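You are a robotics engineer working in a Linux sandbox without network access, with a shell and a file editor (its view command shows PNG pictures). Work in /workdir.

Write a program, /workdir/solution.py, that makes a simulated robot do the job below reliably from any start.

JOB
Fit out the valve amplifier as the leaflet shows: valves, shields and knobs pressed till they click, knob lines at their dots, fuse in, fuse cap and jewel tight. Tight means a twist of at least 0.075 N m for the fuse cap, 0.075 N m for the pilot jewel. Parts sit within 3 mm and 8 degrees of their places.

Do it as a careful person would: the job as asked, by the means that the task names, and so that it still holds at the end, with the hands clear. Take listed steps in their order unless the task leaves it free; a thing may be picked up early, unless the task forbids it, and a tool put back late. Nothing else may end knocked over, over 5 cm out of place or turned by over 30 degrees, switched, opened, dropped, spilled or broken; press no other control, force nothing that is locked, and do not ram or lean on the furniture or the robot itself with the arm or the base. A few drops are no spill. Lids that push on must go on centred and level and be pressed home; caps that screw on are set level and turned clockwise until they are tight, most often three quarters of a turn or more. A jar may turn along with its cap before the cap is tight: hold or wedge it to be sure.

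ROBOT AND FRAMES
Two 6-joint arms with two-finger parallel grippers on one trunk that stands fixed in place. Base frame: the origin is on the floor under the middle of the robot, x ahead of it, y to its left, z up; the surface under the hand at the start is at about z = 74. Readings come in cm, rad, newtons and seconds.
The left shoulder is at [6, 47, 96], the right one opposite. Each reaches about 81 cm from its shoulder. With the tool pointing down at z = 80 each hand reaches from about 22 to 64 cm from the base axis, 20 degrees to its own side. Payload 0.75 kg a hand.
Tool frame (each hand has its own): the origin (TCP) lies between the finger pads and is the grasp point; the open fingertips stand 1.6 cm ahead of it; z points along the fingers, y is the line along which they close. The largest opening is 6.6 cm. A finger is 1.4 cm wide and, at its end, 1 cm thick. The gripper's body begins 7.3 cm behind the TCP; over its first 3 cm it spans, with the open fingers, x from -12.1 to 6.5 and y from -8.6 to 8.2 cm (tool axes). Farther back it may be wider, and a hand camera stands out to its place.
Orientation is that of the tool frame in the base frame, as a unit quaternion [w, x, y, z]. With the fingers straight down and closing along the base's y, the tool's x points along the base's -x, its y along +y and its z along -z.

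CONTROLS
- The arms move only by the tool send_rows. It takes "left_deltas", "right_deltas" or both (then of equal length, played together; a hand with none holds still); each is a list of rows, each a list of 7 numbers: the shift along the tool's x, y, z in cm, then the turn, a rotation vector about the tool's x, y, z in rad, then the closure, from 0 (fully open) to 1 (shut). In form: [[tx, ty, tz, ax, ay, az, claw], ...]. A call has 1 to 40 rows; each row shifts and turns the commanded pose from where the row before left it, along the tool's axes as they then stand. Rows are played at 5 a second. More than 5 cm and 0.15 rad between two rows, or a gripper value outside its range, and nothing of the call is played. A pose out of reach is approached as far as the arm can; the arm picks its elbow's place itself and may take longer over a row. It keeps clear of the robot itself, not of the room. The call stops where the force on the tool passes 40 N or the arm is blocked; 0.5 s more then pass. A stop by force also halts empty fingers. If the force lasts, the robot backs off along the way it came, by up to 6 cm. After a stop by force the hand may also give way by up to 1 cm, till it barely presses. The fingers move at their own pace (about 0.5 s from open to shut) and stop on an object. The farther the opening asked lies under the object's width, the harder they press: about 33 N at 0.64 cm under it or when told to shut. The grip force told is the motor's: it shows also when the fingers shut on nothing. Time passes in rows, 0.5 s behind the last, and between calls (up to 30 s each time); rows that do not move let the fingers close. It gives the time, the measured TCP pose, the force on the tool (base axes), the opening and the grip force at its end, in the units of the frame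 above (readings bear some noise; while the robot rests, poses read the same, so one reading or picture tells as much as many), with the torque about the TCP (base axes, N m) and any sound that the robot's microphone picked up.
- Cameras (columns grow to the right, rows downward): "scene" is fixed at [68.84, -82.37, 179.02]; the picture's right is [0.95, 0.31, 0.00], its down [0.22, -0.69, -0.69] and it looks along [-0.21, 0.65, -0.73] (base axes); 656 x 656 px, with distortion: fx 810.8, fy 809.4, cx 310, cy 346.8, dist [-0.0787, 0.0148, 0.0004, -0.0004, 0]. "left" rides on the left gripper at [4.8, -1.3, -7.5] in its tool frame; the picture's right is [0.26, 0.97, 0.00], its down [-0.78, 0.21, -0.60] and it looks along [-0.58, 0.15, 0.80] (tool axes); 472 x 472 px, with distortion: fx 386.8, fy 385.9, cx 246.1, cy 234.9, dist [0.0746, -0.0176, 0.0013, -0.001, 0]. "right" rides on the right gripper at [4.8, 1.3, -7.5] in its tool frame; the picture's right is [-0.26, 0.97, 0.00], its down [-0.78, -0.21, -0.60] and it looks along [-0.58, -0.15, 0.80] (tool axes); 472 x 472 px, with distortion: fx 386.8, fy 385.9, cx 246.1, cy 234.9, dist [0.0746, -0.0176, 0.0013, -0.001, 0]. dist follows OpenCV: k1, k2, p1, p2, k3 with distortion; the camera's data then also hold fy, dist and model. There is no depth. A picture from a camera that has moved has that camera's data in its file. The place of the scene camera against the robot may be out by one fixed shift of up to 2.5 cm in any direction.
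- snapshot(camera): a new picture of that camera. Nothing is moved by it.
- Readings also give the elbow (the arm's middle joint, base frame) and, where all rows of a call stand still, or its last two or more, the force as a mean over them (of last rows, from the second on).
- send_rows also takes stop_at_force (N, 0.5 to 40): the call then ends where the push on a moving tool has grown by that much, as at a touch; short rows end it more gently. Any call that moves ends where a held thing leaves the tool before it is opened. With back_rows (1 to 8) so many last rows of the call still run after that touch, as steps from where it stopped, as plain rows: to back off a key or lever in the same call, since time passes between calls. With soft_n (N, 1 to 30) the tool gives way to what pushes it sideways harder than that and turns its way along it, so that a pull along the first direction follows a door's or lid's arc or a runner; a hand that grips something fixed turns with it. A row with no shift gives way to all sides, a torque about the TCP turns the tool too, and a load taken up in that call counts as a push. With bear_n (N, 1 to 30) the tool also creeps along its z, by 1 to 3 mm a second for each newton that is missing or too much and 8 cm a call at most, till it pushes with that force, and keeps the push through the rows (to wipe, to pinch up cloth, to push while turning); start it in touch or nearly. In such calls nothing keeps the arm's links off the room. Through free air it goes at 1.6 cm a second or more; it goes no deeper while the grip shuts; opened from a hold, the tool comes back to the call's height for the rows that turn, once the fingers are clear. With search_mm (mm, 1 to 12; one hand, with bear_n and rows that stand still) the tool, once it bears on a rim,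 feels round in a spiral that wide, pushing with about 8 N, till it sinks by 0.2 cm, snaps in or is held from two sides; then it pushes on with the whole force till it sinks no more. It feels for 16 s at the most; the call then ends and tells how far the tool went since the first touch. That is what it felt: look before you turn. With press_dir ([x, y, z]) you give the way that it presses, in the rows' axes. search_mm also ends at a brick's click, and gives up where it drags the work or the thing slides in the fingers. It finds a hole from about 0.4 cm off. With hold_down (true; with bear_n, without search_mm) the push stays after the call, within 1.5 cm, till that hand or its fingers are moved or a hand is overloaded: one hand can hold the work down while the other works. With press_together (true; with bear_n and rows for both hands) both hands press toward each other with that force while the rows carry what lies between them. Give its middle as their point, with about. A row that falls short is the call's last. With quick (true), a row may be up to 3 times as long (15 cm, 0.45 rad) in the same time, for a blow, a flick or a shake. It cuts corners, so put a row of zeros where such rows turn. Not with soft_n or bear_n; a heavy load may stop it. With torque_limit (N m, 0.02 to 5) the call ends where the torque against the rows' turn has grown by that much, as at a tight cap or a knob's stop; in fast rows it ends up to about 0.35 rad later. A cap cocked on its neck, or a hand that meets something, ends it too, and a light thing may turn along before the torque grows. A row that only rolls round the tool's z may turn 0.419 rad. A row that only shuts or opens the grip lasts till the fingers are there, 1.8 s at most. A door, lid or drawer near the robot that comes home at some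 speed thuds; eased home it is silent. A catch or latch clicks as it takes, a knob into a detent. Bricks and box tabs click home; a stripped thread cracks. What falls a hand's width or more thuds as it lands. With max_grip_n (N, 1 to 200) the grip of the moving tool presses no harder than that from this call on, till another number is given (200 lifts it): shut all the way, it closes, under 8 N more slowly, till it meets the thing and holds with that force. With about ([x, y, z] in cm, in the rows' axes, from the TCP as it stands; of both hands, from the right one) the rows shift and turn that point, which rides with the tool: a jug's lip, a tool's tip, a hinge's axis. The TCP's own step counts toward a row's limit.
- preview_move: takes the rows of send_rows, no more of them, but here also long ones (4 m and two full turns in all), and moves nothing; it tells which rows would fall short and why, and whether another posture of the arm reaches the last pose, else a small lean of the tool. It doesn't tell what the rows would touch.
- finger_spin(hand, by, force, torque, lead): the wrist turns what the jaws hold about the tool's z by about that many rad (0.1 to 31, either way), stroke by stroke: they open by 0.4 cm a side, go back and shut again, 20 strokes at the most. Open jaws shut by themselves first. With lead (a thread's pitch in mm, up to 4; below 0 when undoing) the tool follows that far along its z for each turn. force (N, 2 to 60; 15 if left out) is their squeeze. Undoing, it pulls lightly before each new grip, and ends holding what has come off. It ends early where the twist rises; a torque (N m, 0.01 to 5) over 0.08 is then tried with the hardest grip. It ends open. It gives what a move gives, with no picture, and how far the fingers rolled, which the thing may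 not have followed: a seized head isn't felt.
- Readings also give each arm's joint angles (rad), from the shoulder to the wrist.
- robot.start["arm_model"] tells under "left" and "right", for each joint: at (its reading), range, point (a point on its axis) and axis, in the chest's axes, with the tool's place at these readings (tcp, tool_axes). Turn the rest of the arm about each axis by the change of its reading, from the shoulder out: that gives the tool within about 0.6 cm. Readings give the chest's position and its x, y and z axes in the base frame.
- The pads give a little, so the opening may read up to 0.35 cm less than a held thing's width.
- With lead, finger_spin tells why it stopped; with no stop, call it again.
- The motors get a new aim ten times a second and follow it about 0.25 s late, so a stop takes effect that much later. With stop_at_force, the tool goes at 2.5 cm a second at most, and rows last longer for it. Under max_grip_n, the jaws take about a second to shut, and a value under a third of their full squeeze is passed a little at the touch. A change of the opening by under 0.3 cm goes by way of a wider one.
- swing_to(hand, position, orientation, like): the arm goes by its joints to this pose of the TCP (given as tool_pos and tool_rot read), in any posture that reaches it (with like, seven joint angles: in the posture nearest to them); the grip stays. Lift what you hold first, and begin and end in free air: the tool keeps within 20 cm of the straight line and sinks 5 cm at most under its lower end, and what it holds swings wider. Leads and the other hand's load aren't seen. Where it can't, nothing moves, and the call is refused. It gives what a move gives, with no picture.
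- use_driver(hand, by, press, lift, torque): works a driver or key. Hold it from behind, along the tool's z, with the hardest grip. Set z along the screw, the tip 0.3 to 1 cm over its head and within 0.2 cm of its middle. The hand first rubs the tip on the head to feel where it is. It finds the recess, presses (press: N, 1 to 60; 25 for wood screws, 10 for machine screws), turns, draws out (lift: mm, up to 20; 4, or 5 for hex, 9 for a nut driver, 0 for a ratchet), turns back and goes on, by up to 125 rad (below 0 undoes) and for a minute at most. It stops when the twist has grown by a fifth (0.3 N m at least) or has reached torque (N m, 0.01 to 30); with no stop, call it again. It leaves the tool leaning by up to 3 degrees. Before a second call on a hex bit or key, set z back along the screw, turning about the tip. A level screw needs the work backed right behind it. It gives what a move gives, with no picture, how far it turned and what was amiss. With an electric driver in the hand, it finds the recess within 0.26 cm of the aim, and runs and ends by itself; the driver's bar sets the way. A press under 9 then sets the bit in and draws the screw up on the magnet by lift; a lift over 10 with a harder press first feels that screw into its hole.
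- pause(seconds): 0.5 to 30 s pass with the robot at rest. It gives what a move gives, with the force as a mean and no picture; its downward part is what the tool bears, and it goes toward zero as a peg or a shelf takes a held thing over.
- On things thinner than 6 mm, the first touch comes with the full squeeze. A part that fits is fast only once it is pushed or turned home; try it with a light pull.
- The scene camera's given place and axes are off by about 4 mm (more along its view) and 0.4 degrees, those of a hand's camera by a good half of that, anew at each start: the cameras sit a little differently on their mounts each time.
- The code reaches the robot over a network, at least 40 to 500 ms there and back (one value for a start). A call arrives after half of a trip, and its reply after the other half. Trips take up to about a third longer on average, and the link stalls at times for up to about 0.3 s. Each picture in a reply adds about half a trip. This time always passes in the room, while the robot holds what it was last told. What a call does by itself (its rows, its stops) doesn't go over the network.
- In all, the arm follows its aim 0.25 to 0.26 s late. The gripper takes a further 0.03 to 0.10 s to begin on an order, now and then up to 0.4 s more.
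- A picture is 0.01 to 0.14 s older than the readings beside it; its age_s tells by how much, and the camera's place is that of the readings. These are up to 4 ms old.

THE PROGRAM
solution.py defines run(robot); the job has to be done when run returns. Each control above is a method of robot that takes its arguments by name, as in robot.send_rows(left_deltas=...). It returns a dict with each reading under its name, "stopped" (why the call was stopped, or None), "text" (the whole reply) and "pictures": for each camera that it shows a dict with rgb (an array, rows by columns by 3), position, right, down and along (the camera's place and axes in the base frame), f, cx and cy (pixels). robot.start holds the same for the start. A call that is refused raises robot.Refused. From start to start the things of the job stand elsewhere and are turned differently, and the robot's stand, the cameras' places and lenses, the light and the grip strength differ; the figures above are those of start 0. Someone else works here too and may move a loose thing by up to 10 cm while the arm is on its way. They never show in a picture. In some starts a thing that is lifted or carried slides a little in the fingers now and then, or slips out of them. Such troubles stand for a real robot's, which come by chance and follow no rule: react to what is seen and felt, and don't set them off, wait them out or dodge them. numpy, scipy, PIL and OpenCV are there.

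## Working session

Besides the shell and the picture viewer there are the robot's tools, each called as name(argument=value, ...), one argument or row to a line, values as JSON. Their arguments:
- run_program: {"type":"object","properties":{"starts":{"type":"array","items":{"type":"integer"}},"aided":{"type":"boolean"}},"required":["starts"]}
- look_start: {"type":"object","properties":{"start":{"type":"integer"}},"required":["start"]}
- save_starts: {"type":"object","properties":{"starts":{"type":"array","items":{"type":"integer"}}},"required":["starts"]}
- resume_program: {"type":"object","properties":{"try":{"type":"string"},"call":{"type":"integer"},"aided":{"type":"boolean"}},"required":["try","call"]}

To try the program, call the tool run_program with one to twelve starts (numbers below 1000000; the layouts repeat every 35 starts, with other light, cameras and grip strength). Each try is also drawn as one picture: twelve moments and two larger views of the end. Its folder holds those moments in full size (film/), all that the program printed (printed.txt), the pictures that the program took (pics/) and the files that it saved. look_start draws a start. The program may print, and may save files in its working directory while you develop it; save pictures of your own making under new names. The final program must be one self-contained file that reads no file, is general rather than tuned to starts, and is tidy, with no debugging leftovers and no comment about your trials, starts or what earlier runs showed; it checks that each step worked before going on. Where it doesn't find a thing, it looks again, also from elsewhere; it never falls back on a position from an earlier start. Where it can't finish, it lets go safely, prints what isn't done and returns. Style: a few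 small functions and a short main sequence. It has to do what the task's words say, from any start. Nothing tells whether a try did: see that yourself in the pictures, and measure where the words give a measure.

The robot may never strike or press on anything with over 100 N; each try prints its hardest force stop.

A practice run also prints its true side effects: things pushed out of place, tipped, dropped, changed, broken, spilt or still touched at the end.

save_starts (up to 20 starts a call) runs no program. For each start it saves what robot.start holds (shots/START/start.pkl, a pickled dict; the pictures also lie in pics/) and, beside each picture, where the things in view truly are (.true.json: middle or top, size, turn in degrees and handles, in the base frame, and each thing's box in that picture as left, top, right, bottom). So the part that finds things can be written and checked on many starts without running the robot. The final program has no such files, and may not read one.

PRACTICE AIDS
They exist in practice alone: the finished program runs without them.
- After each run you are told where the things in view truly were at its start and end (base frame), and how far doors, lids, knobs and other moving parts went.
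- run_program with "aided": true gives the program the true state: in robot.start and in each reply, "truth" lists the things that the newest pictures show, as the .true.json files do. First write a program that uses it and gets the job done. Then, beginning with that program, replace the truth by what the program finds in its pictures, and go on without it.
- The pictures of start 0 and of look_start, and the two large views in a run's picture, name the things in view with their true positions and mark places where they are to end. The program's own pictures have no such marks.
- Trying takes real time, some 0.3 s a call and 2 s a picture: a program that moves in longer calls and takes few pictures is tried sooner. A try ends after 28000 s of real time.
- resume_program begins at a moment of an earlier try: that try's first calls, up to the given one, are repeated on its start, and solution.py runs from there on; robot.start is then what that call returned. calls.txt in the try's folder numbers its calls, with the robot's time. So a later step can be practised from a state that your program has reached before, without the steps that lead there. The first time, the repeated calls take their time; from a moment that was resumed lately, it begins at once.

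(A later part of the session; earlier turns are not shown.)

```bash
cd /workdir && ls && cat mk.sh lg.sh && wc -l src/* x_dev.py && cat src/a_geom.py src/b_rig.py
```

```text
D0.pkl
an1.py
an2.py
an3.py
an4.py
cam.py
e10.py
e11.py
e12.py
e2.py
e3.py
e4.py
e5.py
e6.py
e7.py
e8.py
e9.py
kin.py
lay.py
ld.py
lg.sh
mk.sh
mk1.py
mk2.py
model0.pkl
mont.py
ob.pkl
pics
pv.py
runs
shots
show.py
solution.py
src
start0
t1.py
t10.py
t2.py
t3.py
t4.py
t5.py
t6.py
t7.py
t8.py
t9.py
truth.py
v
x_dev.py
cat src/[a-y]_*.py x_dev.py $1 > solution.py
cut -c1-${2:-230} runs/$1/log.txt | sed 's/\. / /g; s/  */ /g; s/\[ /[/g' | grep -v "\] pic "
   89 src/a_geom.py
  161 src/b_rig.py
   66 src/c_arm.py
   70 src/d_shape.py
  113 x_dev.py
  499 total
"""Fit out the valve amplifier. Lengths are in cm, angles in rad, poses are 4 x 4 matrices."""
import numpy as np
import cv2
from scipy.spatial.transform import Rotation

DEG = np.pi / 180
UP = np.array([0.0, 0.0, 1.0])


# ---------------------------------------------------------------- geometry

def shift(x=0.0, y=0.0, z=0.0):
    T = np.tile(np.eye(4), np.broadcast(x, y, z).shape + (1, 1))
    T[..., 0, 3], T[..., 1, 3], T[..., 2, 3] = x, y, z
    return T


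def turn(axis, angle):
    i, j = {'x': (1, 2), 'y': (2, 0), 'z': (0, 1)}[axis]
    T = np.tile(np.eye(4), np.shape(angle) + (1, 1))
    T[..., i, i] = T[..., j, j] = np.cos(angle)
    T[..., j, i], T[..., i, j] = np.sin(angle), -np.sin(angle)
    return T


def step(v):
    """The pose that shifts by v[:3] and turns by the rotation vector v[3:]."""
    T = shift(*v[:3])
    T[:3, :3] = cv2.Rodrigues(np.array(v[3:], float))[0]
    return T


def gap(A, B):
    """The step, in A's axes, that leads from A to B."""
    D = inv(A) @ B
    return np.r_[D[:3, 3], Rotation.from_matrix(D[:3, :3]).as_rotvec()]


def place(T, points):
    return np.asarray(points, float) @ np.swapaxes(T[..., :3, :3], -1, -2) + T[..., None, :3, 3]


def wrap(angle):
    return (angle + np.pi) % (2 * np.pi) - np.pi


inv, norm = np.linalg.inv, np.linalg.norm


# ---------------------------------------------------------------- kinematics

SIDE = {'left': -1, 'right': 1}
UPPER_ARM, FOREARM, HAND, ELBOW_SET = 30.587, 30.0, 19.975, 0.196
JOINT_MIN = np.array([-3.05, -1.815, 0.035, -3.05, -1.83, -3.05])
JOINT_MAX = np.array([3.05, 1.222, 3.107, 3.05, 2.2, 3.05])


def shoulder(hand):
    return np.array([6.0, -47.0 * SIDE[hand], 96.0])


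def forward(hand, q):
    s, q = SIDE[hand], np.moveaxis(q, -1, 0)
    return (shift(*shoulder(hand)) @ turn('z', s * q[0]) @ turn('y', q[1] + ELBOW_SET) @ shift(z=UPPER_ARM)
            @ turn('y', q[2] - ELBOW_SET) @ shift(z=FOREARM) @ turn('z', s * q[3]) @ turn('y', q[4])
            @ turn('z', s * q[5]) @ shift(z=HAND))


def inverse(hand, T):
    """Joint angles for tool poses; an arm that falls short comes out stretched straight."""
    s, wrist = SIDE[hand], T[..., :3, 3] - HAND * T[..., :3, 2] - shoulder(hand)
    far, waist = norm(wrist, axis=-1), np.arctan2(wrist[..., 1], wrist[..., 0])
    bend = np.arccos(np.clip((far ** 2 - UPPER_ARM ** 2 - FOREARM ** 2) / (2 * UPPER_ARM * FOREARM), -1, 1))
    lean = np.arccos(wrist[..., 2] / far) - np.arctan2(FOREARM * np.sin(bend), UPPER_ARM + FOREARM * np.cos(bend))
    M = turn('y', -lean - bend) @ turn('z', -waist) @ T
    return np.stack([s * waist, lean - ELBOW_SET, bend + ELBOW_SET, s * np.arctan2(M[..., 1, 2], M[..., 0, 2]),
                     np.arccos(np.clip(M[..., 2, 2], -1, 1)), s * np.arctan2(M[..., 2, 1], -M[..., 2, 0])], -1)


def read_pose(reply, hand):
    T = shift(*reply[hand + '_tool_pos'])
    T[:3, :3] = Rotation.from_quat(np.roll(reply[hand + '_tool_rot'], -1)).as_matrix()
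    return T


def camera_pose(picture):
    T = shift(*picture['position'])
    T[:3, :3] = Rotation.from_matrix(np.c_[picture['right'], picture['down'], picture['along']]).as_matrix()
    return T


# ---------------------------------------------------------------- cameras and calibration

TABLE, PLATE = 74.0, 79.7
LABELS = [('PILOT', -11.21, -7.89, 2.36), ('GAIN', -6.21, -7.89, 1.98), ('BASS', -1.69, -7.89, 2.21),
          ('MIDDLE', 2.81, -7.89, 3.18), ('TREBLE', 7.29, -7.89, 3.36), ('VOLUME', 11.77, -7.89, 3.46),
          ('FUSE', -11.0, -2.19, 2.11), ('PRE 1', -4.21, -2.09, 2.38), ('PRE 2', 2.84, -2.09, 2.33),
          ('PRE 3', 9.86, -2.09, 2.33), ('RECT', -4.2, 3.13, 2.19), ('POWER', 0.78, 3.13, 3.01),
          ('POWER', 5.58, 3.13, 3.01)] + [('.', -6.2 + 4.5 * i, -3.95, 0.54) for i in range(5)]


class View:
    """A picture together with the best known pose of its camera."""

    def __init__(self, picture, pose):
        self.picture, self.pose, self.rgb = picture, pose, picture['rgb'].astype(np.float32)

    def pixels(self, points, pose=None):
        pose, p = self.pose if pose is None else pose, self.picture
        local = (points - pose[:3, 3]) @ pose[:3, :3]
        x, y = (np.clip(local[..., i] / np.maximum(local[..., 2], 1e-3), -1.2, 1.2) for i in (0, 1))
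        (k1, k2, p1, p2, k3), r = p['dist'], x * x + y * y
        bulge = 1 + r * (k1 + r * (k2 + r * k3))
        return np.stack([p['f'] * (x * bulge + 2 * p1 * x * y + p2 * (r + 2 * x * x)) + p['cx'],
                         p['fy'] * (y * bulge + 2 * p2 * x * y + p1 * (r + 2 * y * y)) + p['cy']], -1)

    def flat(self, image, frame, half_x, half_y, scale):
        """The image as it lies on the xy plane of a frame, with scale pixels to the cm."""
        x, y = np.meshgrid(*(np.arange(-round(h * scale), round(h * scale) + 1) / scale for h in (half_x, half_y)))
        uv = self.pixels(place(frame, np.stack([x, y, 0 * x], -1)))
        return cv2.remap(image, uv.astype(np.float32), None, cv2.INTER_LINEAR)


def lettering(text, width, scale):
    """A label of the chassis as a flat picture."""
    ink = np.zeros((120, 600), np.uint8)
    if text == '.':
        cv2.circle(ink, (60, 60), 50, 255, -1)
    cv2.putText(ink, text, (20, 80), cv2.FONT_HERSHEY_SIMPLEX, 2.0, 255, 8)
    x, y, w, h = cv2.boundingRect(ink)
    ink = cv2.resize(ink[y:y + h, x:x + w][::-1], (round(width * 100), 54 if text == '.' else 60))
    ink = cv2.GaussianBlur(np.pad(ink, 60).astype(np.float32), (0, 0), 50 / scale + 2)
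    size = [2 * round(half * scale) + 1 for half in (width / 2 + 0.2, 0.5)]
    warp = np.c_[np.eye(2) * 100 / scale, (np.array(ink.shape[::-1]) - 1) / 2 - (np.array(size) - 1) * 50 / scale]
    return cv2.warpAffine(ink, warp, size, flags=cv2.WARP_INVERSE_MAP | cv2.INTER_LINEAR)


def best_match(image, pattern):
    """Score and offset from the middle, in pixels, of the best match of a pattern."""
    grain = np.random.default_rng(0).normal(0, 0.004, image.shape).astype(np.float32)
    score = np.pad(cv2.matchTemplate(image + grain, pattern, cv2.TM_CCOEFF_NORMED), 1, constant_values=-1)
    j, i = np.unravel_index(score.argmax(), score.shape)
    fine = [(a - c) / (2 * (a - 2 * b + c) - 1e-9) for a, b, c in (score[j, i - 1:i + 2], score[j - 1:j + 2, i])]
    return score[j, i], np.array([i, j]) + fine - (np.array(score.shape[::-1]) - 1) / 2


def find_board(view, image, pattern, height, scale, around):
    """Score and pose (x, y, yaw) of a flat pattern anywhere within 36 cm of a point."""
    found = []
    for yaw in np.arange(-180, 180, 3) * DEG:
        frame = shift(*around[:2], height) @ turn('z', yaw)
        score, offset = best_match(view.flat(image, frame, 36, 36, scale), pattern)
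        found.append((score, np.r_[place(frame, [np.r_[offset / scale, 0]])[0, :2], yaw]))
    return max(found, key=lambda f: f[0])


def redness(rgb):
    return np.clip((rgb[..., 0] - rgb[..., 1]) / (rgb[..., 0] + rgb[..., 1] + 12), 0.05, 0.3) - 0.1


def plate_pattern(scale):
    x, y = np.meshgrid(np.arange(-15.5, 15.51, 1 / scale), np.arange(-10.5, 10.51, 1 / scale))
    red = ((abs(x) < 14) & (abs(y) < 9) & ~((y > 2.5) & (abs(x) > 7.8))).astype(np.float32)
    for _, lx, ly, width in LABELS:
        red[(abs(x - lx) < width / 2) & (abs(y - ly) < 0.35)] = 0.2
    for sx, sy in [(0.8, 5.8), (5.6, 5.8), (-4.2, 0.2), (2.8, 0.2), (9.8, 0.2), (-11, -0.4)]:
        red[np.hypot(x - sx, y - sy) < 1.7] = 0
    return cv2.GaussianBlur(red, (0, 0), 1)


def find_labels(view, chassis, reach):
    """Places on the chassis and pixels of the labels seen within reach of where they are expected."""
    white, scale, found = (view.rgb[..., 1] + 6) / (view.rgb[..., 0] + 12), 10 if reach > 0.6 else 25, []
    for text, x, y, width in LABELS:
        frame = chassis @ shift(x, y)
        ends = view.pixels(place(frame, [[-width / 2, 0, 0], [width / 2, 0, 0]]))
        if ends.min() < 3 or ends.max() > len(white) - 4 or (text == '.' and reach > 0.6):
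            continue
        patch = view.flat(np.minimum(white, 1), frame, width / 2 + 0.2 + reach, 0.5 + reach, scale)
        score, offset = best_match(patch, lettering(text, width, scale))
        if score > (0.85 if text == '.' else 0.62) and abs(offset).max() < reach * scale - 1:
            found.append([x, y, 0, *view.pixels(place(frame, [np.r_[offset / scale, 0]]))[0], score])
    return np.array(found).reshape(-1, 6)


def solve(residual, x, spread, rounds=6):
    """Robust Gauss-Newton fit about a prior x with covariance spread: result, covariance, residuals."""
    prior, stiff, x = x, inv(spread), x.copy()
    for k in range(rounds):
        r = residual(x)
        J = np.array([residual(x + d) - r for d in np.eye(len(x)) * 1e-4]).T / 1e-4
        weight = 1 / (1 + (r / max(2.0, 2 * np.median(abs(r)))) ** 2)
        H = J.T * weight @ J + stiff
        x -= np.linalg.solve(H, J.T @ (weight * r) + stiff @ (x - prior))
    return x, inv(H), residual(x)


class Rig:
    """Kalman estimate of each arm's joint offsets and camera mount, and of the chassis pose."""
    ARM = np.r_[0.02, 0.03, 0.03, 0.04, 0.06, 0.04, [0.2] * 3, [0.006] * 3]
    SHOT = np.r_[[0.03] * 3, [0.0015] * 3]

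    def __init__(self, start):
        self.mount = {h: inv(read_pose(start, h)) @ camera_pose(start['pictures'][h]) for h in SIDE}
        self.x, self.spread = np.zeros(28), np.diag(np.r_[self.ARM, self.ARM, 3, 3, .001, 0.2] ** 2)
        self.x[26]=PLATE

    def offsets(self, hand, x=None):
        return (self.x if x is None else x)[12 * (hand == 'right'):][:12]

    def chassis(self, x=None):
        x = self.x if x is None else x
        return shift(*x[24:27]) @ turn('z', x[27])

    def tool(self, hand, q, x=None):
        return forward(hand, q + self.offsets(hand, x)[:6])

    def eye(self, hand, x=None):
        """The camera's pose in the tool frame."""
        return self.mount[hand] @ step(self.offsets(hand, x)[6:])

    def view(self, hand, picture):
        q = inverse(hand, camera_pose(picture) @ inv(self.mount[hand]))
        view = View(picture, self.tool(hand, q) @ self.eye(hand))
        view.hand, view.q, view.labels = hand, q, 0
        return view

    def learn(self, view, reaches=(0.4,)):
        """Refine the estimate and the view's pose by the labels in it; tells how many were found."""
        n, guess = len(self.x), self.chassis()
        spread = np.diag(np.r_[np.zeros(n), self.SHOT ** 2])
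        spread[:n, :n] = self.spread

        def camera(x):
            return self.tool(view.hand, view.q, x) @ self.eye(view.hand, x) @ step(x[n:])

        seen = view
        for reach in reaches:
            found = find_labels(seen, guess, reach)
            if len(found) < (4 if reach > 0.6 else 2):
                return 0
            x, after, misses = solve(lambda x: (view.pixels(place(self.chassis(x), found[:, :3]), camera(x))
                                                - found[:, 3:5]).ravel() / 0.3, np.r_[self.x, np.zeros(6)], spread)
            seen, guess = View(view.picture, camera(x)), self.chassis(x)
        good = int((norm(misses.reshape(-1, 2), axis=1) < 4).sum())
        view.found,view.misses,view.shot=found,misses.reshape(-1,2)*.3,x[n:]
        if good < max(2, 0.6 * len(found)):
            return 0
        self.x, self.spread, view.pose, view.labels = x[:n], after[:n, :n], seen.pose, good
        return good
```

```bash
cd /workdir && cat src/c_arm.py src/d_shape.py x_dev.py e12.py ld.py pv.py t10.py
```

```text
# ---------------------------------------------------------------- arms

class Arm:
    """One arm, steered by its joints, with the lag that friction causes in each of them made up for."""

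    def __init__(self, robot, rig, hand):
        self.robot, self.rig, self.hand, self.claw = robot, rig, hand, 0.0
        self.lag = np.array([[-4, -28, -14, -7, -12, -7], [4, 16, 10, 7, 3, 7]]) / 1000
        self.note(robot.start)
        self.aim = self.q

    def note(self, reply):
        self.reply, self.q = reply, inverse(self.hand, read_pose(reply, self.hand))
        self.opening = reply[self.hand + '_opening']

    @property
    def pose(self):
        return self.rig.tool(self.hand, self.q)

    def joints(self, pose):
        return inverse(self.hand, pose) - self.rig.offsets(self.hand)[:6]

    def send(self, aims, rest=0, **options):
        """Play joint aims, one a row; False if the robot stopped short."""
        poses = forward(self.hand, np.array([self.aim] + list(aims)))
        rows = [[*map(float, gap(a, b)), self.claw] for a, b in zip(poses, poses[1:])]
        rows += [[0.0] * 6 + [self.claw]] * rest
        for i in range(0, len(rows), 40):
            self.note(self.robot.send_rows(**{self.hand + '_deltas': rows[i:i + 40]}, **options))
            if self.reply['stopped']:
                self.aim = self.q
                return False
        self.aim = aims[-1] if len(aims) else self.aim
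        return True

    def follow(self, path, pace=4.0, rest=0, **options):
        """Go through joint postures at pace cm a row."""
        aims, at, aim = [], self.q, self.aim
        for q in path:
            moving, way = abs(q - at) > 4e-4, (q > at).astype(int)
            goal = np.where(moving, q + self.lag[way, range(6)], aim)
            poses = forward(self.hand, np.linspace(aim, goal, 9))
            size = np.array([gap(a, b) for a, b in zip(poses, poses[1:])]) * 8
            count = 1 + int(max(norm(size[:, :3], axis=1).max() / pace, norm(size[:, 3:], axis=1).max() / 0.14))
            aims += list(np.linspace(aim, goal, count + 1)[1:])
            at, aim = q, goal
        return self.send(aims, rest, **options), moving, way

    def settle(self, pose, tolerance=0.07, tries=6):
        for k in range(tries):
            done, moving, way = self.follow([self.joints(pose)], 2.0, 1)
            self.lag[way[moving], np.flatnonzero(moving)] = (self.aim - self.q)[moving]
            error = gap(self.pose, pose)
            if norm(error[:3]) < tolerance and norm(error[3:]) < 0.02:
                break

    def grip(self, claw, **options):
        self.claw = float(claw)
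        self.send([], 2, **options)

    def look(self):
        reply=self.robot.snapshot(camera=self.hand)
        view = self.rig.view(self.hand, reply['pictures'][self.hand])
        return view


# ---------------------------------------------------------------- round shapes and their edges in a picture

def dome(radius, start, top):
    return [(radius * np.cos(a), start + (top - start) * np.sin(a)) for a in np.arange(0, 90, 18) * DEG] + [(0, top)]


class Shape:
    """A body of revolution, given by (radius, height) corners from its foot to its top; rings are marks on it."""

    def __init__(self, profile, rings=()):
        self.profile = corner = np.array(profile, float)
        self.radius, self.height = corner.max(0)
        along = np.diff(corner, axis=0)
        length = norm(along, axis=1)
        along /= length[:, None]
        normal, spacing = along[:, ::-1] * [1, -1], min(0.4, 0.12 + self.height / 20)
        self.sides = np.array([[*(corner[i] + along[i] * length[i] * (k + 0.5) / n), *normal[i]]
                               for i in range(len(along)) if normal[i, 0] > 0.2
                               for n in [max(1, round(length[i] / spacing))] for k in range(n)])
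        rims = [(*corner[i + 1], *normal[i], *normal[i + 1]) for i in range(len(along) - 1)]
        rims += [(*ring, *ring[2:]) for ring in rings]
        self.rims = np.array([[*rim, 2 * np.pi * (k + 0.5) / n, i >= len(along) - 1] for i, rim in enumerate(rims)
                              for n in [round(2 * np.pi * rim[0] / spacing) + 3] for k in range(n)])
        self.levels = np.linspace(0, self.height, 80)
        self.girth = np.array([max(np.interp(h, b[:, 1], b[:, 0]) for b in (corner[i:i + 2] for i in range(len(along)))
                                   if b[0, 1] <= h <= b[1, 1]) for h in self.levels])

    def radius_at(self, height):
        return np.interp(height, self.levels, self.girth, -1, -1)

    def edges(self, pose, eye):
        """Points and directions of the edges that the shape at this pose shows to an eye."""
        ex, ey, up = place(inv(pose), [eye])[0]
        out = max(np.hypot(ex, ey), 1e-6)
        r, h, nr, nh = self.sides.T
        cos = (r - nh * (up - h) / nr) / out
        r, h, nr, nh, cos = (np.tile(v[abs(cos) < 0.95], 2) for v in (r, h, nr, nh, cos))
        sin = np.sqrt(1 - cos ** 2) * np.repeat([1, -1], len(cos) // 2)
        points, ways = np.c_[r * cos, r * sin, h], np.c_[-nh * cos, -nh * sin, nr]
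        r, h, ar, ah, br, bh, angle, mark = self.rims.T
        cos, sin = np.cos(angle), np.sin(angle)
        below, above = (a * (out * cos - r) + b * (up - h) > 0 for a, b in ((ar, ah), (br, bh)))
        sharp, convex = (ar * br + ah * bh < 0.8) | (mark > 0), ar * bh - ah * br > 0
        seen = (below & above & sharp) | ((below != above) & convex)
        points = np.r_[points, np.c_[r * cos, r * sin, h][seen]]
        ways = np.r_[ways, np.c_[-sin, cos, 0 * r][seen]]
        rays = [out, 0, up] - points
        probes = points + rays / norm(rays, axis=1)[:, None] * np.geomspace(0.15, 6, 10)[:, None, None]
        seen = (np.hypot(probes[..., 0], probes[..., 1]) > self.radius_at(probes[..., 2]) - 0.04).all(0)
        frame = pose @ turn('z', np.arctan2(ey, ex))
        return place(frame, points[seen]), ways[seen] @ frame[:3, :3].T


def big_valve(top):
    return Shape([(0, 0), (0.9, 0), (0.97, 0.3), (0.97, 1.1), (1.6, 1.1), (1.6, 3.1), (1.48, 3.15),
                  *dome(1.48, top - 1.3, top)])


SHAPES = {
    'rectifier': big_valve(9.3),
    'power': big_valve(7.9),
    'preamp': Shape([(0, 0), (0.62, 0), (0.62, 0.7), (1.05, 0.7), *dome(1.05, 4.6, 5.5)]),
    'shield': Shape([(0, 0), (1.3, 0), (1.3, 6.2), (0, 6.2)], [(0.7, 6.2, 0, 1)]),
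    'fuse': Shape([(0, 0), (0.3, 0), (0.3, 3.2), (0, 3.2)]),
    'cap': Shape([(0, 0), (1.05, 0), (1.05, 2.2), (0, 2.2)]),
    'jewel': Shape([(0, 0), (0.95, 0), (0.95, 1.3), *dome(0.7, 1.3, 2.0)]),
    'knob': Shape([(0, 0), (1.1, 0), (1.1, 0.2), (0.87, 0.25), (0.85, 1.7), (0, 1.7)]),
}

import pickle,time,os
np.set_printoptions(linewidth=220,suppress=True,precision=2)
_f=None
def LOG(*a):
    global _f
    _f=_f or open('log.txt','w');print('[%d]'%W.n,*a,file=_f,flush=True)
class W:
    n=0;T={};pics=[];rec=[]
    def __init__(s,r): s.r=r;s.start=r.start;s.Refused=r.Refused;s.note(r.start)
    def note(s,r):
        if r.get('truth'): W.last=r['truth']
        for t in r.get('truth',[]): W.T[(t['name'],tuple(t['centre']))]=t
    def __getattr__(s,k):
        f=getattr(s.r,k)
        def g(**kw):
            r=f(**kw);W.n+=1;s.note(r)
            if r.get('stopped'): LOG('STOP',r['stopped'][:200])
            x={a:b for a,b in r.items() if not a.startswith(('left_','right_','chest')) and a not in('stopped','text','time','pictures','truth','taken') and 'joints allow' not in a and not a.startswith('stop')}
            if x: LOG('EXTRA',x)
            return r
        return g
def truth(name,near=None):
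    c=[t for t in W.T.values() if name in t['name']]
    return min(c,key=lambda t:norm(np.array(t['centre'][:2])-near[:2])) if near is not None else c
def now(name,near):
    c=[t for t in W.last if name in t['name']]
    return min(c,key=lambda t:norm(np.array(t['centre'])-near)) if c else None
def lean(h,p,tilt,roll=0,swing=0):
    d=np.asarray(p)-shoulder(h)
    return shift(*p)@turn('z',np.arctan2(d[1],d[0])+swing*DEG)@turn('y',np.pi-tilt*DEG)@turn('z',roll*DEG)
def okq(h,T,L=59.3):
    q=inverse(h,T);return norm(T[:3,3]-HAND*T[:3,2]-shoulder(h))<L and q[4]>.15 and np.all(q<JOINT_MAX-.08) and np.all(q>JOINT_MIN+.08)
def viewpose(h,X,dist,tilt,roll,swing=0):
    s=SIDE[h];d=np.array([-.45,-.14*s,.88]);d/=norm(d)
    for t in range(tilt,75,3):
        T=lean(h,X,t,roll,swing)@shift(*-(d*dist+[4.8,1.3*s,-7.5]))
        if okq(h,T): return T
    raise Exception('no view')
def snap(a,tag,reach=(.4,)):
    v=a.look();n=a.rig.learn(v,reach) if reach else 0
    W.pics.append(dict(tag=tag,h=a.hand,pic=v.picture,pose=v.pose,q=v.q,x=a.rig.x.copy(),tools={h:b.pose for h,b in W.arms.items()},open={h:b.opening for h,b in W.arms.items()},truth=W.last if hasattr(W,'last') else None,n=W.n))
    LOG('pic',len(W.pics)-1,tag,n,v.shot/Rig.SHOT if n else '');return v
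def goto(a,T,pace=4): return a.follow([a.joints(T)],pace,1)
def line(a,T,pace=1.5,**o):
    P=a.pose;g=gap(P,T);n=1+int(norm(g[:3])/1.5)
    return a.follow([a.joints(P@step(g*(i+1)/n)) for i in range(n)],pace,1,**o)
def park(a): goto(a,lean(a.hand,[28,-32*SIDE[a.hand],104],0,np.clip(a.q[5]*SIDE[a.hand]/DEG,-150,150)))
def checkpoint(name,**kw):
    a=W.arms;pickle.dump(dict(n=W.n,T=W.T,rig=a['left'].rig.__dict__,arms={h:{k:v for k,v in b.__dict__.items() if k not in('robot','rig')} for h,b in a.items()},**kw),open(name+'.ck','wb'));LOG('checkpoint',name)
def restore(robot,path):
    d=pickle.load(open(path,'rb'));rig=Rig.__new__(Rig);rig.__dict__=d['rig'];W.n=d['n'];W.T=d['T'];W.arms={}
    for h in SIDE:
        a=Arm.__new__(Arm);a.__dict__=d['arms'][h];a.robot=robot;a.rig=rig;W.arms[h]=a
    return rig,W.arms['left'],W.arms['right'],d
def dump(): pickle.dump(W.pics,open('pics.pkl','wb'))
def begin(robot):
    rig=Rig(robot.start);W.arms={h:Arm(robot,rig,h) for h in SIDE};L,R=W.arms.values()
    ch=truth('chassis')[0];rig.x[[24,25,27]]=*ch['centre'][:2],ch['yaw']*DEG;rig.spread[24,24]=rig.spread[25,25]=.03**2;rig.spread[27,27]=.005**2
    C=lambda x,y:place(rig.chassis(),[[x,y,0]])[0]
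    park(L);park(R);robot.snapshot(camera='scene')
    for d,t,r in ((26,25,150),(22,10,70),(24,0,0),(22,10,-70),(20,40,-150)):
        goto(R,viewpose('right',C(-2,-2),d,t,r));snap(R,'c',(2.5,1,.4))
    park(R)
    for d,t,r in ((28,30,-150),(28,20,-80),(30,10,0)):
        goto(L,viewpose('left',C(-8,-2),d,t,r));snap(L,'c',(2.5,1,.4))
    park(L);return rig,L,R
def st(a,t,ref=None):
    r=a.reply;h=a.hand;P=a.pose
    LOG(t,'p',P[:3,3] if ref is None else (P[:3,3]-ref[:3,3])*10,'' if ref is None else ref[:3,:3]@gap(ref,P)[3:]/DEG,'F',np.array(r[h+'_contact_force']),'T',np.array(r[h+'_wrist_torque']),'o',a.opening,r[h+'_grip_force'],'lag',((a.aim-a.q)*1e3).round(0))
def xpick(a,c,tilt,width,roll=0,swing=0,up=9):
    G=lean(a.hand,c,tilt,roll,swing);assert okq(a.hand,G,59.8),'reach'
    a.claw=1-(width+1.2)/6.6;goto(a,shift(z=up+3)@G);line(a,shift(z=4)@G);line(a,G);a.settle(G);st(a,'at',G);a.grip(1);st(a,'gripped',G);P=a.pose
    line(a,shift(z=2)@P);line(a,shift(z=up)@P);st(a,'lifted');return P
def observe(L,X,tag,dist=20,tilt=20,roll=0,swing=0):
    goto(L,viewpose(L.hand,X,dist,tilt,roll,swing));return snap(L,tag)
def aimcam(h,E,X,rolls=range(-180,180,15)):
    z=np.array(X,float)-E;z/=norm(z);x=np.cross(z,UP);x/=norm(x);C=shift(*E);C[:3,:3]=np.c_[x,np.cross(z,x),z];best=None
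    for r in rolls:
        T=C@turn('z',r*DEG)@turn('x',-12*DEG)@inv(W.arms[h].rig.eye(h))
        if okq(h,T):
            q=inverse(h,T);c=abs(q[3])+.3*abs(q[5])+abs(q[4]-1)
            if best is None or c<best[0]: best=c,T
def tr(name,near):
    t=now(name,np.array(near));return t and (t['centre'],t['tilt'],t['yaw'],t['foot_top_z'])
def xpress(a,T,n=15,s=4,**o):
    r=a.robot.send_rows(**{a.hand+'_deltas':[[0,0,0,0,0,0,a.claw]]*15},bear_n=n,press_dir=[float(x) for x in -T[2,:3]],**(dict(search_mm=s) if s else {}),**o);a.note(r);a.aim=a.q;st(a,'pressed',T)
def xrelease(a,w,up=7):
    a.grip(1-(w+.8)/6.6);P=a.pose;line(a,shift(z=up)@P)
PAD=shift(.37,0,1.0)
def ppick(a,c,tilt,width,roll=0,swing=0,up=9,yaw=None):
    G=lean(a.hand,c,tilt,roll,swing)@inv(PAD);assert okq(a.hand,G,59.8),'reach'
    a.claw=1-(width+1.)/6.6;goto(a,shift(z=up+3)@G);line(a,shift(z=3)@G);a.settle(shift(z=3)@G,.15);line(a,G);a.settle(G);a.grip(1);st(a,'gripped',G);P=a.pose
    line(a,shift(z=2)@P);line(a,shift(z=up)@P);return P
STIFF=np.array([43,265,227,10,37,10.4])
def load(a,q,f):
    P=forward(a.hand,q+np.r_[np.zeros((1,6)),np.eye(6)*1e-5])@PAD
    return -(P[1:,2,3]-P[0,2,3])/1e-5/100*f/STIFF
def lower(a,T,hold,rec,fmax=30):
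    foot=lambda:(a.pose@hold)[:3,3]-(T@hold)[:3,3]
    f=0;base=a.lag[1]*[0,1,0,0,0,0]+(a.aim-a.q)*[1,0,1,1,1,1]*.5;extra=np.zeros(6);h=a.hand
    for k in range(30):
        z=(a.pose@PAD)[2,3];dz=z-(T@PAD)[2,3]
        extra+=.6*(a.joints(shift(z=dz)@T)-a.q)
        q=a.joints(shift(z=dz-.25)@T)
        a.send([q+base+extra+load(a,q,f)],1);r=a.reply
        rec.append((a.aim,a.q,np.r_[r[h+'_contact_force'],r[h+'_wrist_torque']]))
        LOG(' f',f,(foot()*10).round(1),'rot',(T[:3,:3]@gap(T,a.pose)[3:]/DEG).round(1),'F',np.array(r[h+'_contact_force']).round(),'lag',((a.aim-a.q)*1e3).round(0),r.get('heard',''))
        if r.get('heard') or r['stopped']: break
        if z-(a.pose@PAD)[2,3]<.1: f+=3
        if f>fmax or (f>6 and foot()[2]>-.2): break
    a.send([a.q+base],1)
def run(robot):
    robot=W(robot);rig,L,R,d=restore(robot,'/workdir/runs/009_start1/a.ck');rec=[]
    try:
        C=lambda x,y,z=0:place(rig.chassis(),[[x,y,z]])[0]
        if 0:
         for X,dist,t,r in ((C(-11,-3,1),13,10,0),(C(-9,-4,1),13,10,80),(C(-2,-5,1),12,15,-60),(C(8,-5,1),13,10,40)): goto(R,viewpose('right',X,dist,t,r));snap(R,'site')
        for name,near,below,tilt,w,site in [('power',[49.8,7.1,78.4],2.2,36,3.2,(.8,5.8,1.22)),('preamp',[47,-3.7,77.6],1.6,24,2.1,(-4.2,.2,.97)),('shield',[50.3,-.3,78.7],1.,26,2.7,(-4.2,.2,1.)),('glass fuse',[39.6,-3.1,76],.5,0,.6,(-11,-.4,2.15)),('knob',[36.2,-6.5,76.4],.65,0,1.8,(-1.7,-5.8,1.1))]:
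            goto(R,lean('right',[44,-10,96],tilt));snap(R,'pre',None)
            t=now(name,np.array(near));t=t if t and norm(np.array(t['centre'])-near)<1 else truth(name,np.array(near));c=np.array(t['centre']);foot,top=t['foot_top_z'];LOG(name,c,foot,top)
            P=ppick(R,[c[0],c[1],top-below],tilt,w);hold=inv(P)@shift(c[0],c[1],foot)
            if name in('glass fuse','knob'):
                T=lean('right',[42,-10,95],0,-60);goto(R,T);X=(T@hold)[:3,3]
                V=aimcam('left',X+[2,14,-1],X+[0,0,1])
                if V is not None: goto(L,V);snap(L,'obs');park(L)
            S=C(*site);d=S-shoulder('right');e=c-shoulder('right')
            F=shift(*S)@turn('z',-3*DEG if name=='knob' else np.arctan2(d[1],d[0])-np.arctan2(e[1],e[0]));T=F@inv(hold);up=5.5 if name=='shield' else .4
            goto(R,shift(z=up+3)@T);line(R,shift(z=up)@T);snap(R,'above')
            t=now(name,S+[0,0,up+(top-foot)/2]);mine=(R.pose@hold@shift(z=(top-foot)/2))[:3,3];LOG('truth',t['centre'],t['tilt'],'mine',mine)
            if norm(mine-t['centre'])<.6: hold=inv(R.pose)@shift(*(t['centre']-mine))@R.pose@hold;T=F@inv(hold)
            if name=='shield': R.settle(shift(z=up)@T);line(R,shift(z=2)@T);up=.4
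            R.settle(shift(z=up)@T,.06,8);st(R,'above',T)
            checkpoint(name.split()[-1],G=T,S=S,hold=hold)
            lower(R,T,hold,rec);snap(R,'in');LOG(tr(name,S),S);xrelease(R,w)
        checkpoint('end')
    finally: dump();pickle.dump(rec,open('rec.pkl','wb'))
import glob,pickle,sys,time
for f in sorted(glob.glob('/workdir/src/[a-y]_*.py')): exec(compile(open(f).read(),f,'exec'))
np.set_printoptions(linewidth=200,suppress=True,precision=2)
from mont import mont
def save(im,n='z'): cv2.imwrite(f'/workdir/v/{n}.png',np.clip(im,0,255).astype(np.uint8)[...,::-1] if im.ndim==3 else np.clip(im,0,255).astype(np.uint8))
import sys,pickle;from mont import *
P=pickle.load(open(f'runs/{sys.argv[1]}/pics.pkl','rb'))
sel=eval(sys.argv[2]) if len(sys.argv)>2 and sys.argv[2] else range(len(P));sz=int(sys.argv[3]) if len(sys.argv)>3 else 472;cols=int(sys.argv[4]) if len(sys.argv)>4 else 3
ims=[]
for i in sel:
    im=cv2.resize(P[i]['pic']['rgb'][...,::-1],(sz,sz),interpolation=cv2.INTER_AREA if sz<472 else cv2.INTER_CUBIC);cv2.putText(im,f"{i}{P[i]['h'][0]} {P[i]['tag']}",(5,20),0,.6,(0,255,0),2);ims.append(im)
cv2.imwrite('v/z.png',mont(ims,cols))
from ld import *
def load008(s):
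    log,T,st=pickle.load(open(f'runs/008_start{s}/log.pkl','rb'));ch=[t for t in T if 'chassis' in t['name']][0]
    rig=Rig(st);rig.x[[24,25,27]]=*ch['centre'][:2],ch['yaw']*DEG;rig.spread[24,24]=rig.spread[25,25]=.03**2;rig.spread[27,27]=.005**2
    for e in log:
        if e['tag']=='c': rig.learn(rig.view(e['h'],e['pics'][e['h']]),(2.5,1,.4))
    V={}
    for i,e in enumerate(log):
        if i: V[i]=rig.view(e['h'],e['pics'][e['h']]);rig.learn(V[i]);V[i].tag=e['tag']
    return rig,V,T
KIND={'rectifier valve':'rectifier','power valve':'power','preamp valve':'preamp','valve shield':'shield','glass fuse':'fuse','fuse cap':'cap','pilot jewel':'jewel','pointer knob':'knob'}
def crop(v,c,half,out=280,pts=None,gain=True):
    uv=v.pixels(np.array([c]))[0];r=half*v.picture['f']/norm(v.pose[:3,3]-c);k=out/2/r
    if uv.min()<r*.3 or uv.max()>472-r*.3: return None
    im=cv2.warpAffine(v.rgb,np.array([[k,0,out/2-k*uv[0]],[0,k,out/2-k*uv[1]]]),(out,out),flags=cv2.INTER_CUBIC)
    im=np.clip(im*(240/np.percentile(im,99.5) if gain else 1),0,255).astype(np.uint8)
    for col,P in pts or []:
        for p in (v.pixels(P)-uv)*k+out/2: cv2.circle(im,(int(p[0]*16),int(p[1]*16)),16,col,-1,cv2.LINE_AA,4)
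    return im
if __name__=='__main__':
    ims=[]
    for s,n,ids in ((16,'jewel',(9,30,31,7)),(16,'cap',(9,30,20)),(16,'fuse',(30,9)),(14,'knob',(10,11,12)),(11,'knob',(10,11,12))):
        rig,V,T=load008(s)
        for i in ids:
            v=V[i];c=[t for t in T if KIND.get(t['name'])==n]
            t=min(c,key=lambda t:norm(v.pixels(np.array(t['centre']))-[246,180]));S=SHAPES[n];P=shift(*t['centre'])@shift(z=-S.height/2)
            im=crop(v,np.array(t['centre']),1.9,280,[] if 1 or t['tilt'] else [((0,255,0),S.edges(P,v.pose[:3,3])[0])])
            if im is not None: ims.append(im);print(n,t['size'],t['foot_top_z'],t['tilt'],v.pose[:3,3]-t['centre'])
    save(mont(ims,5))
```

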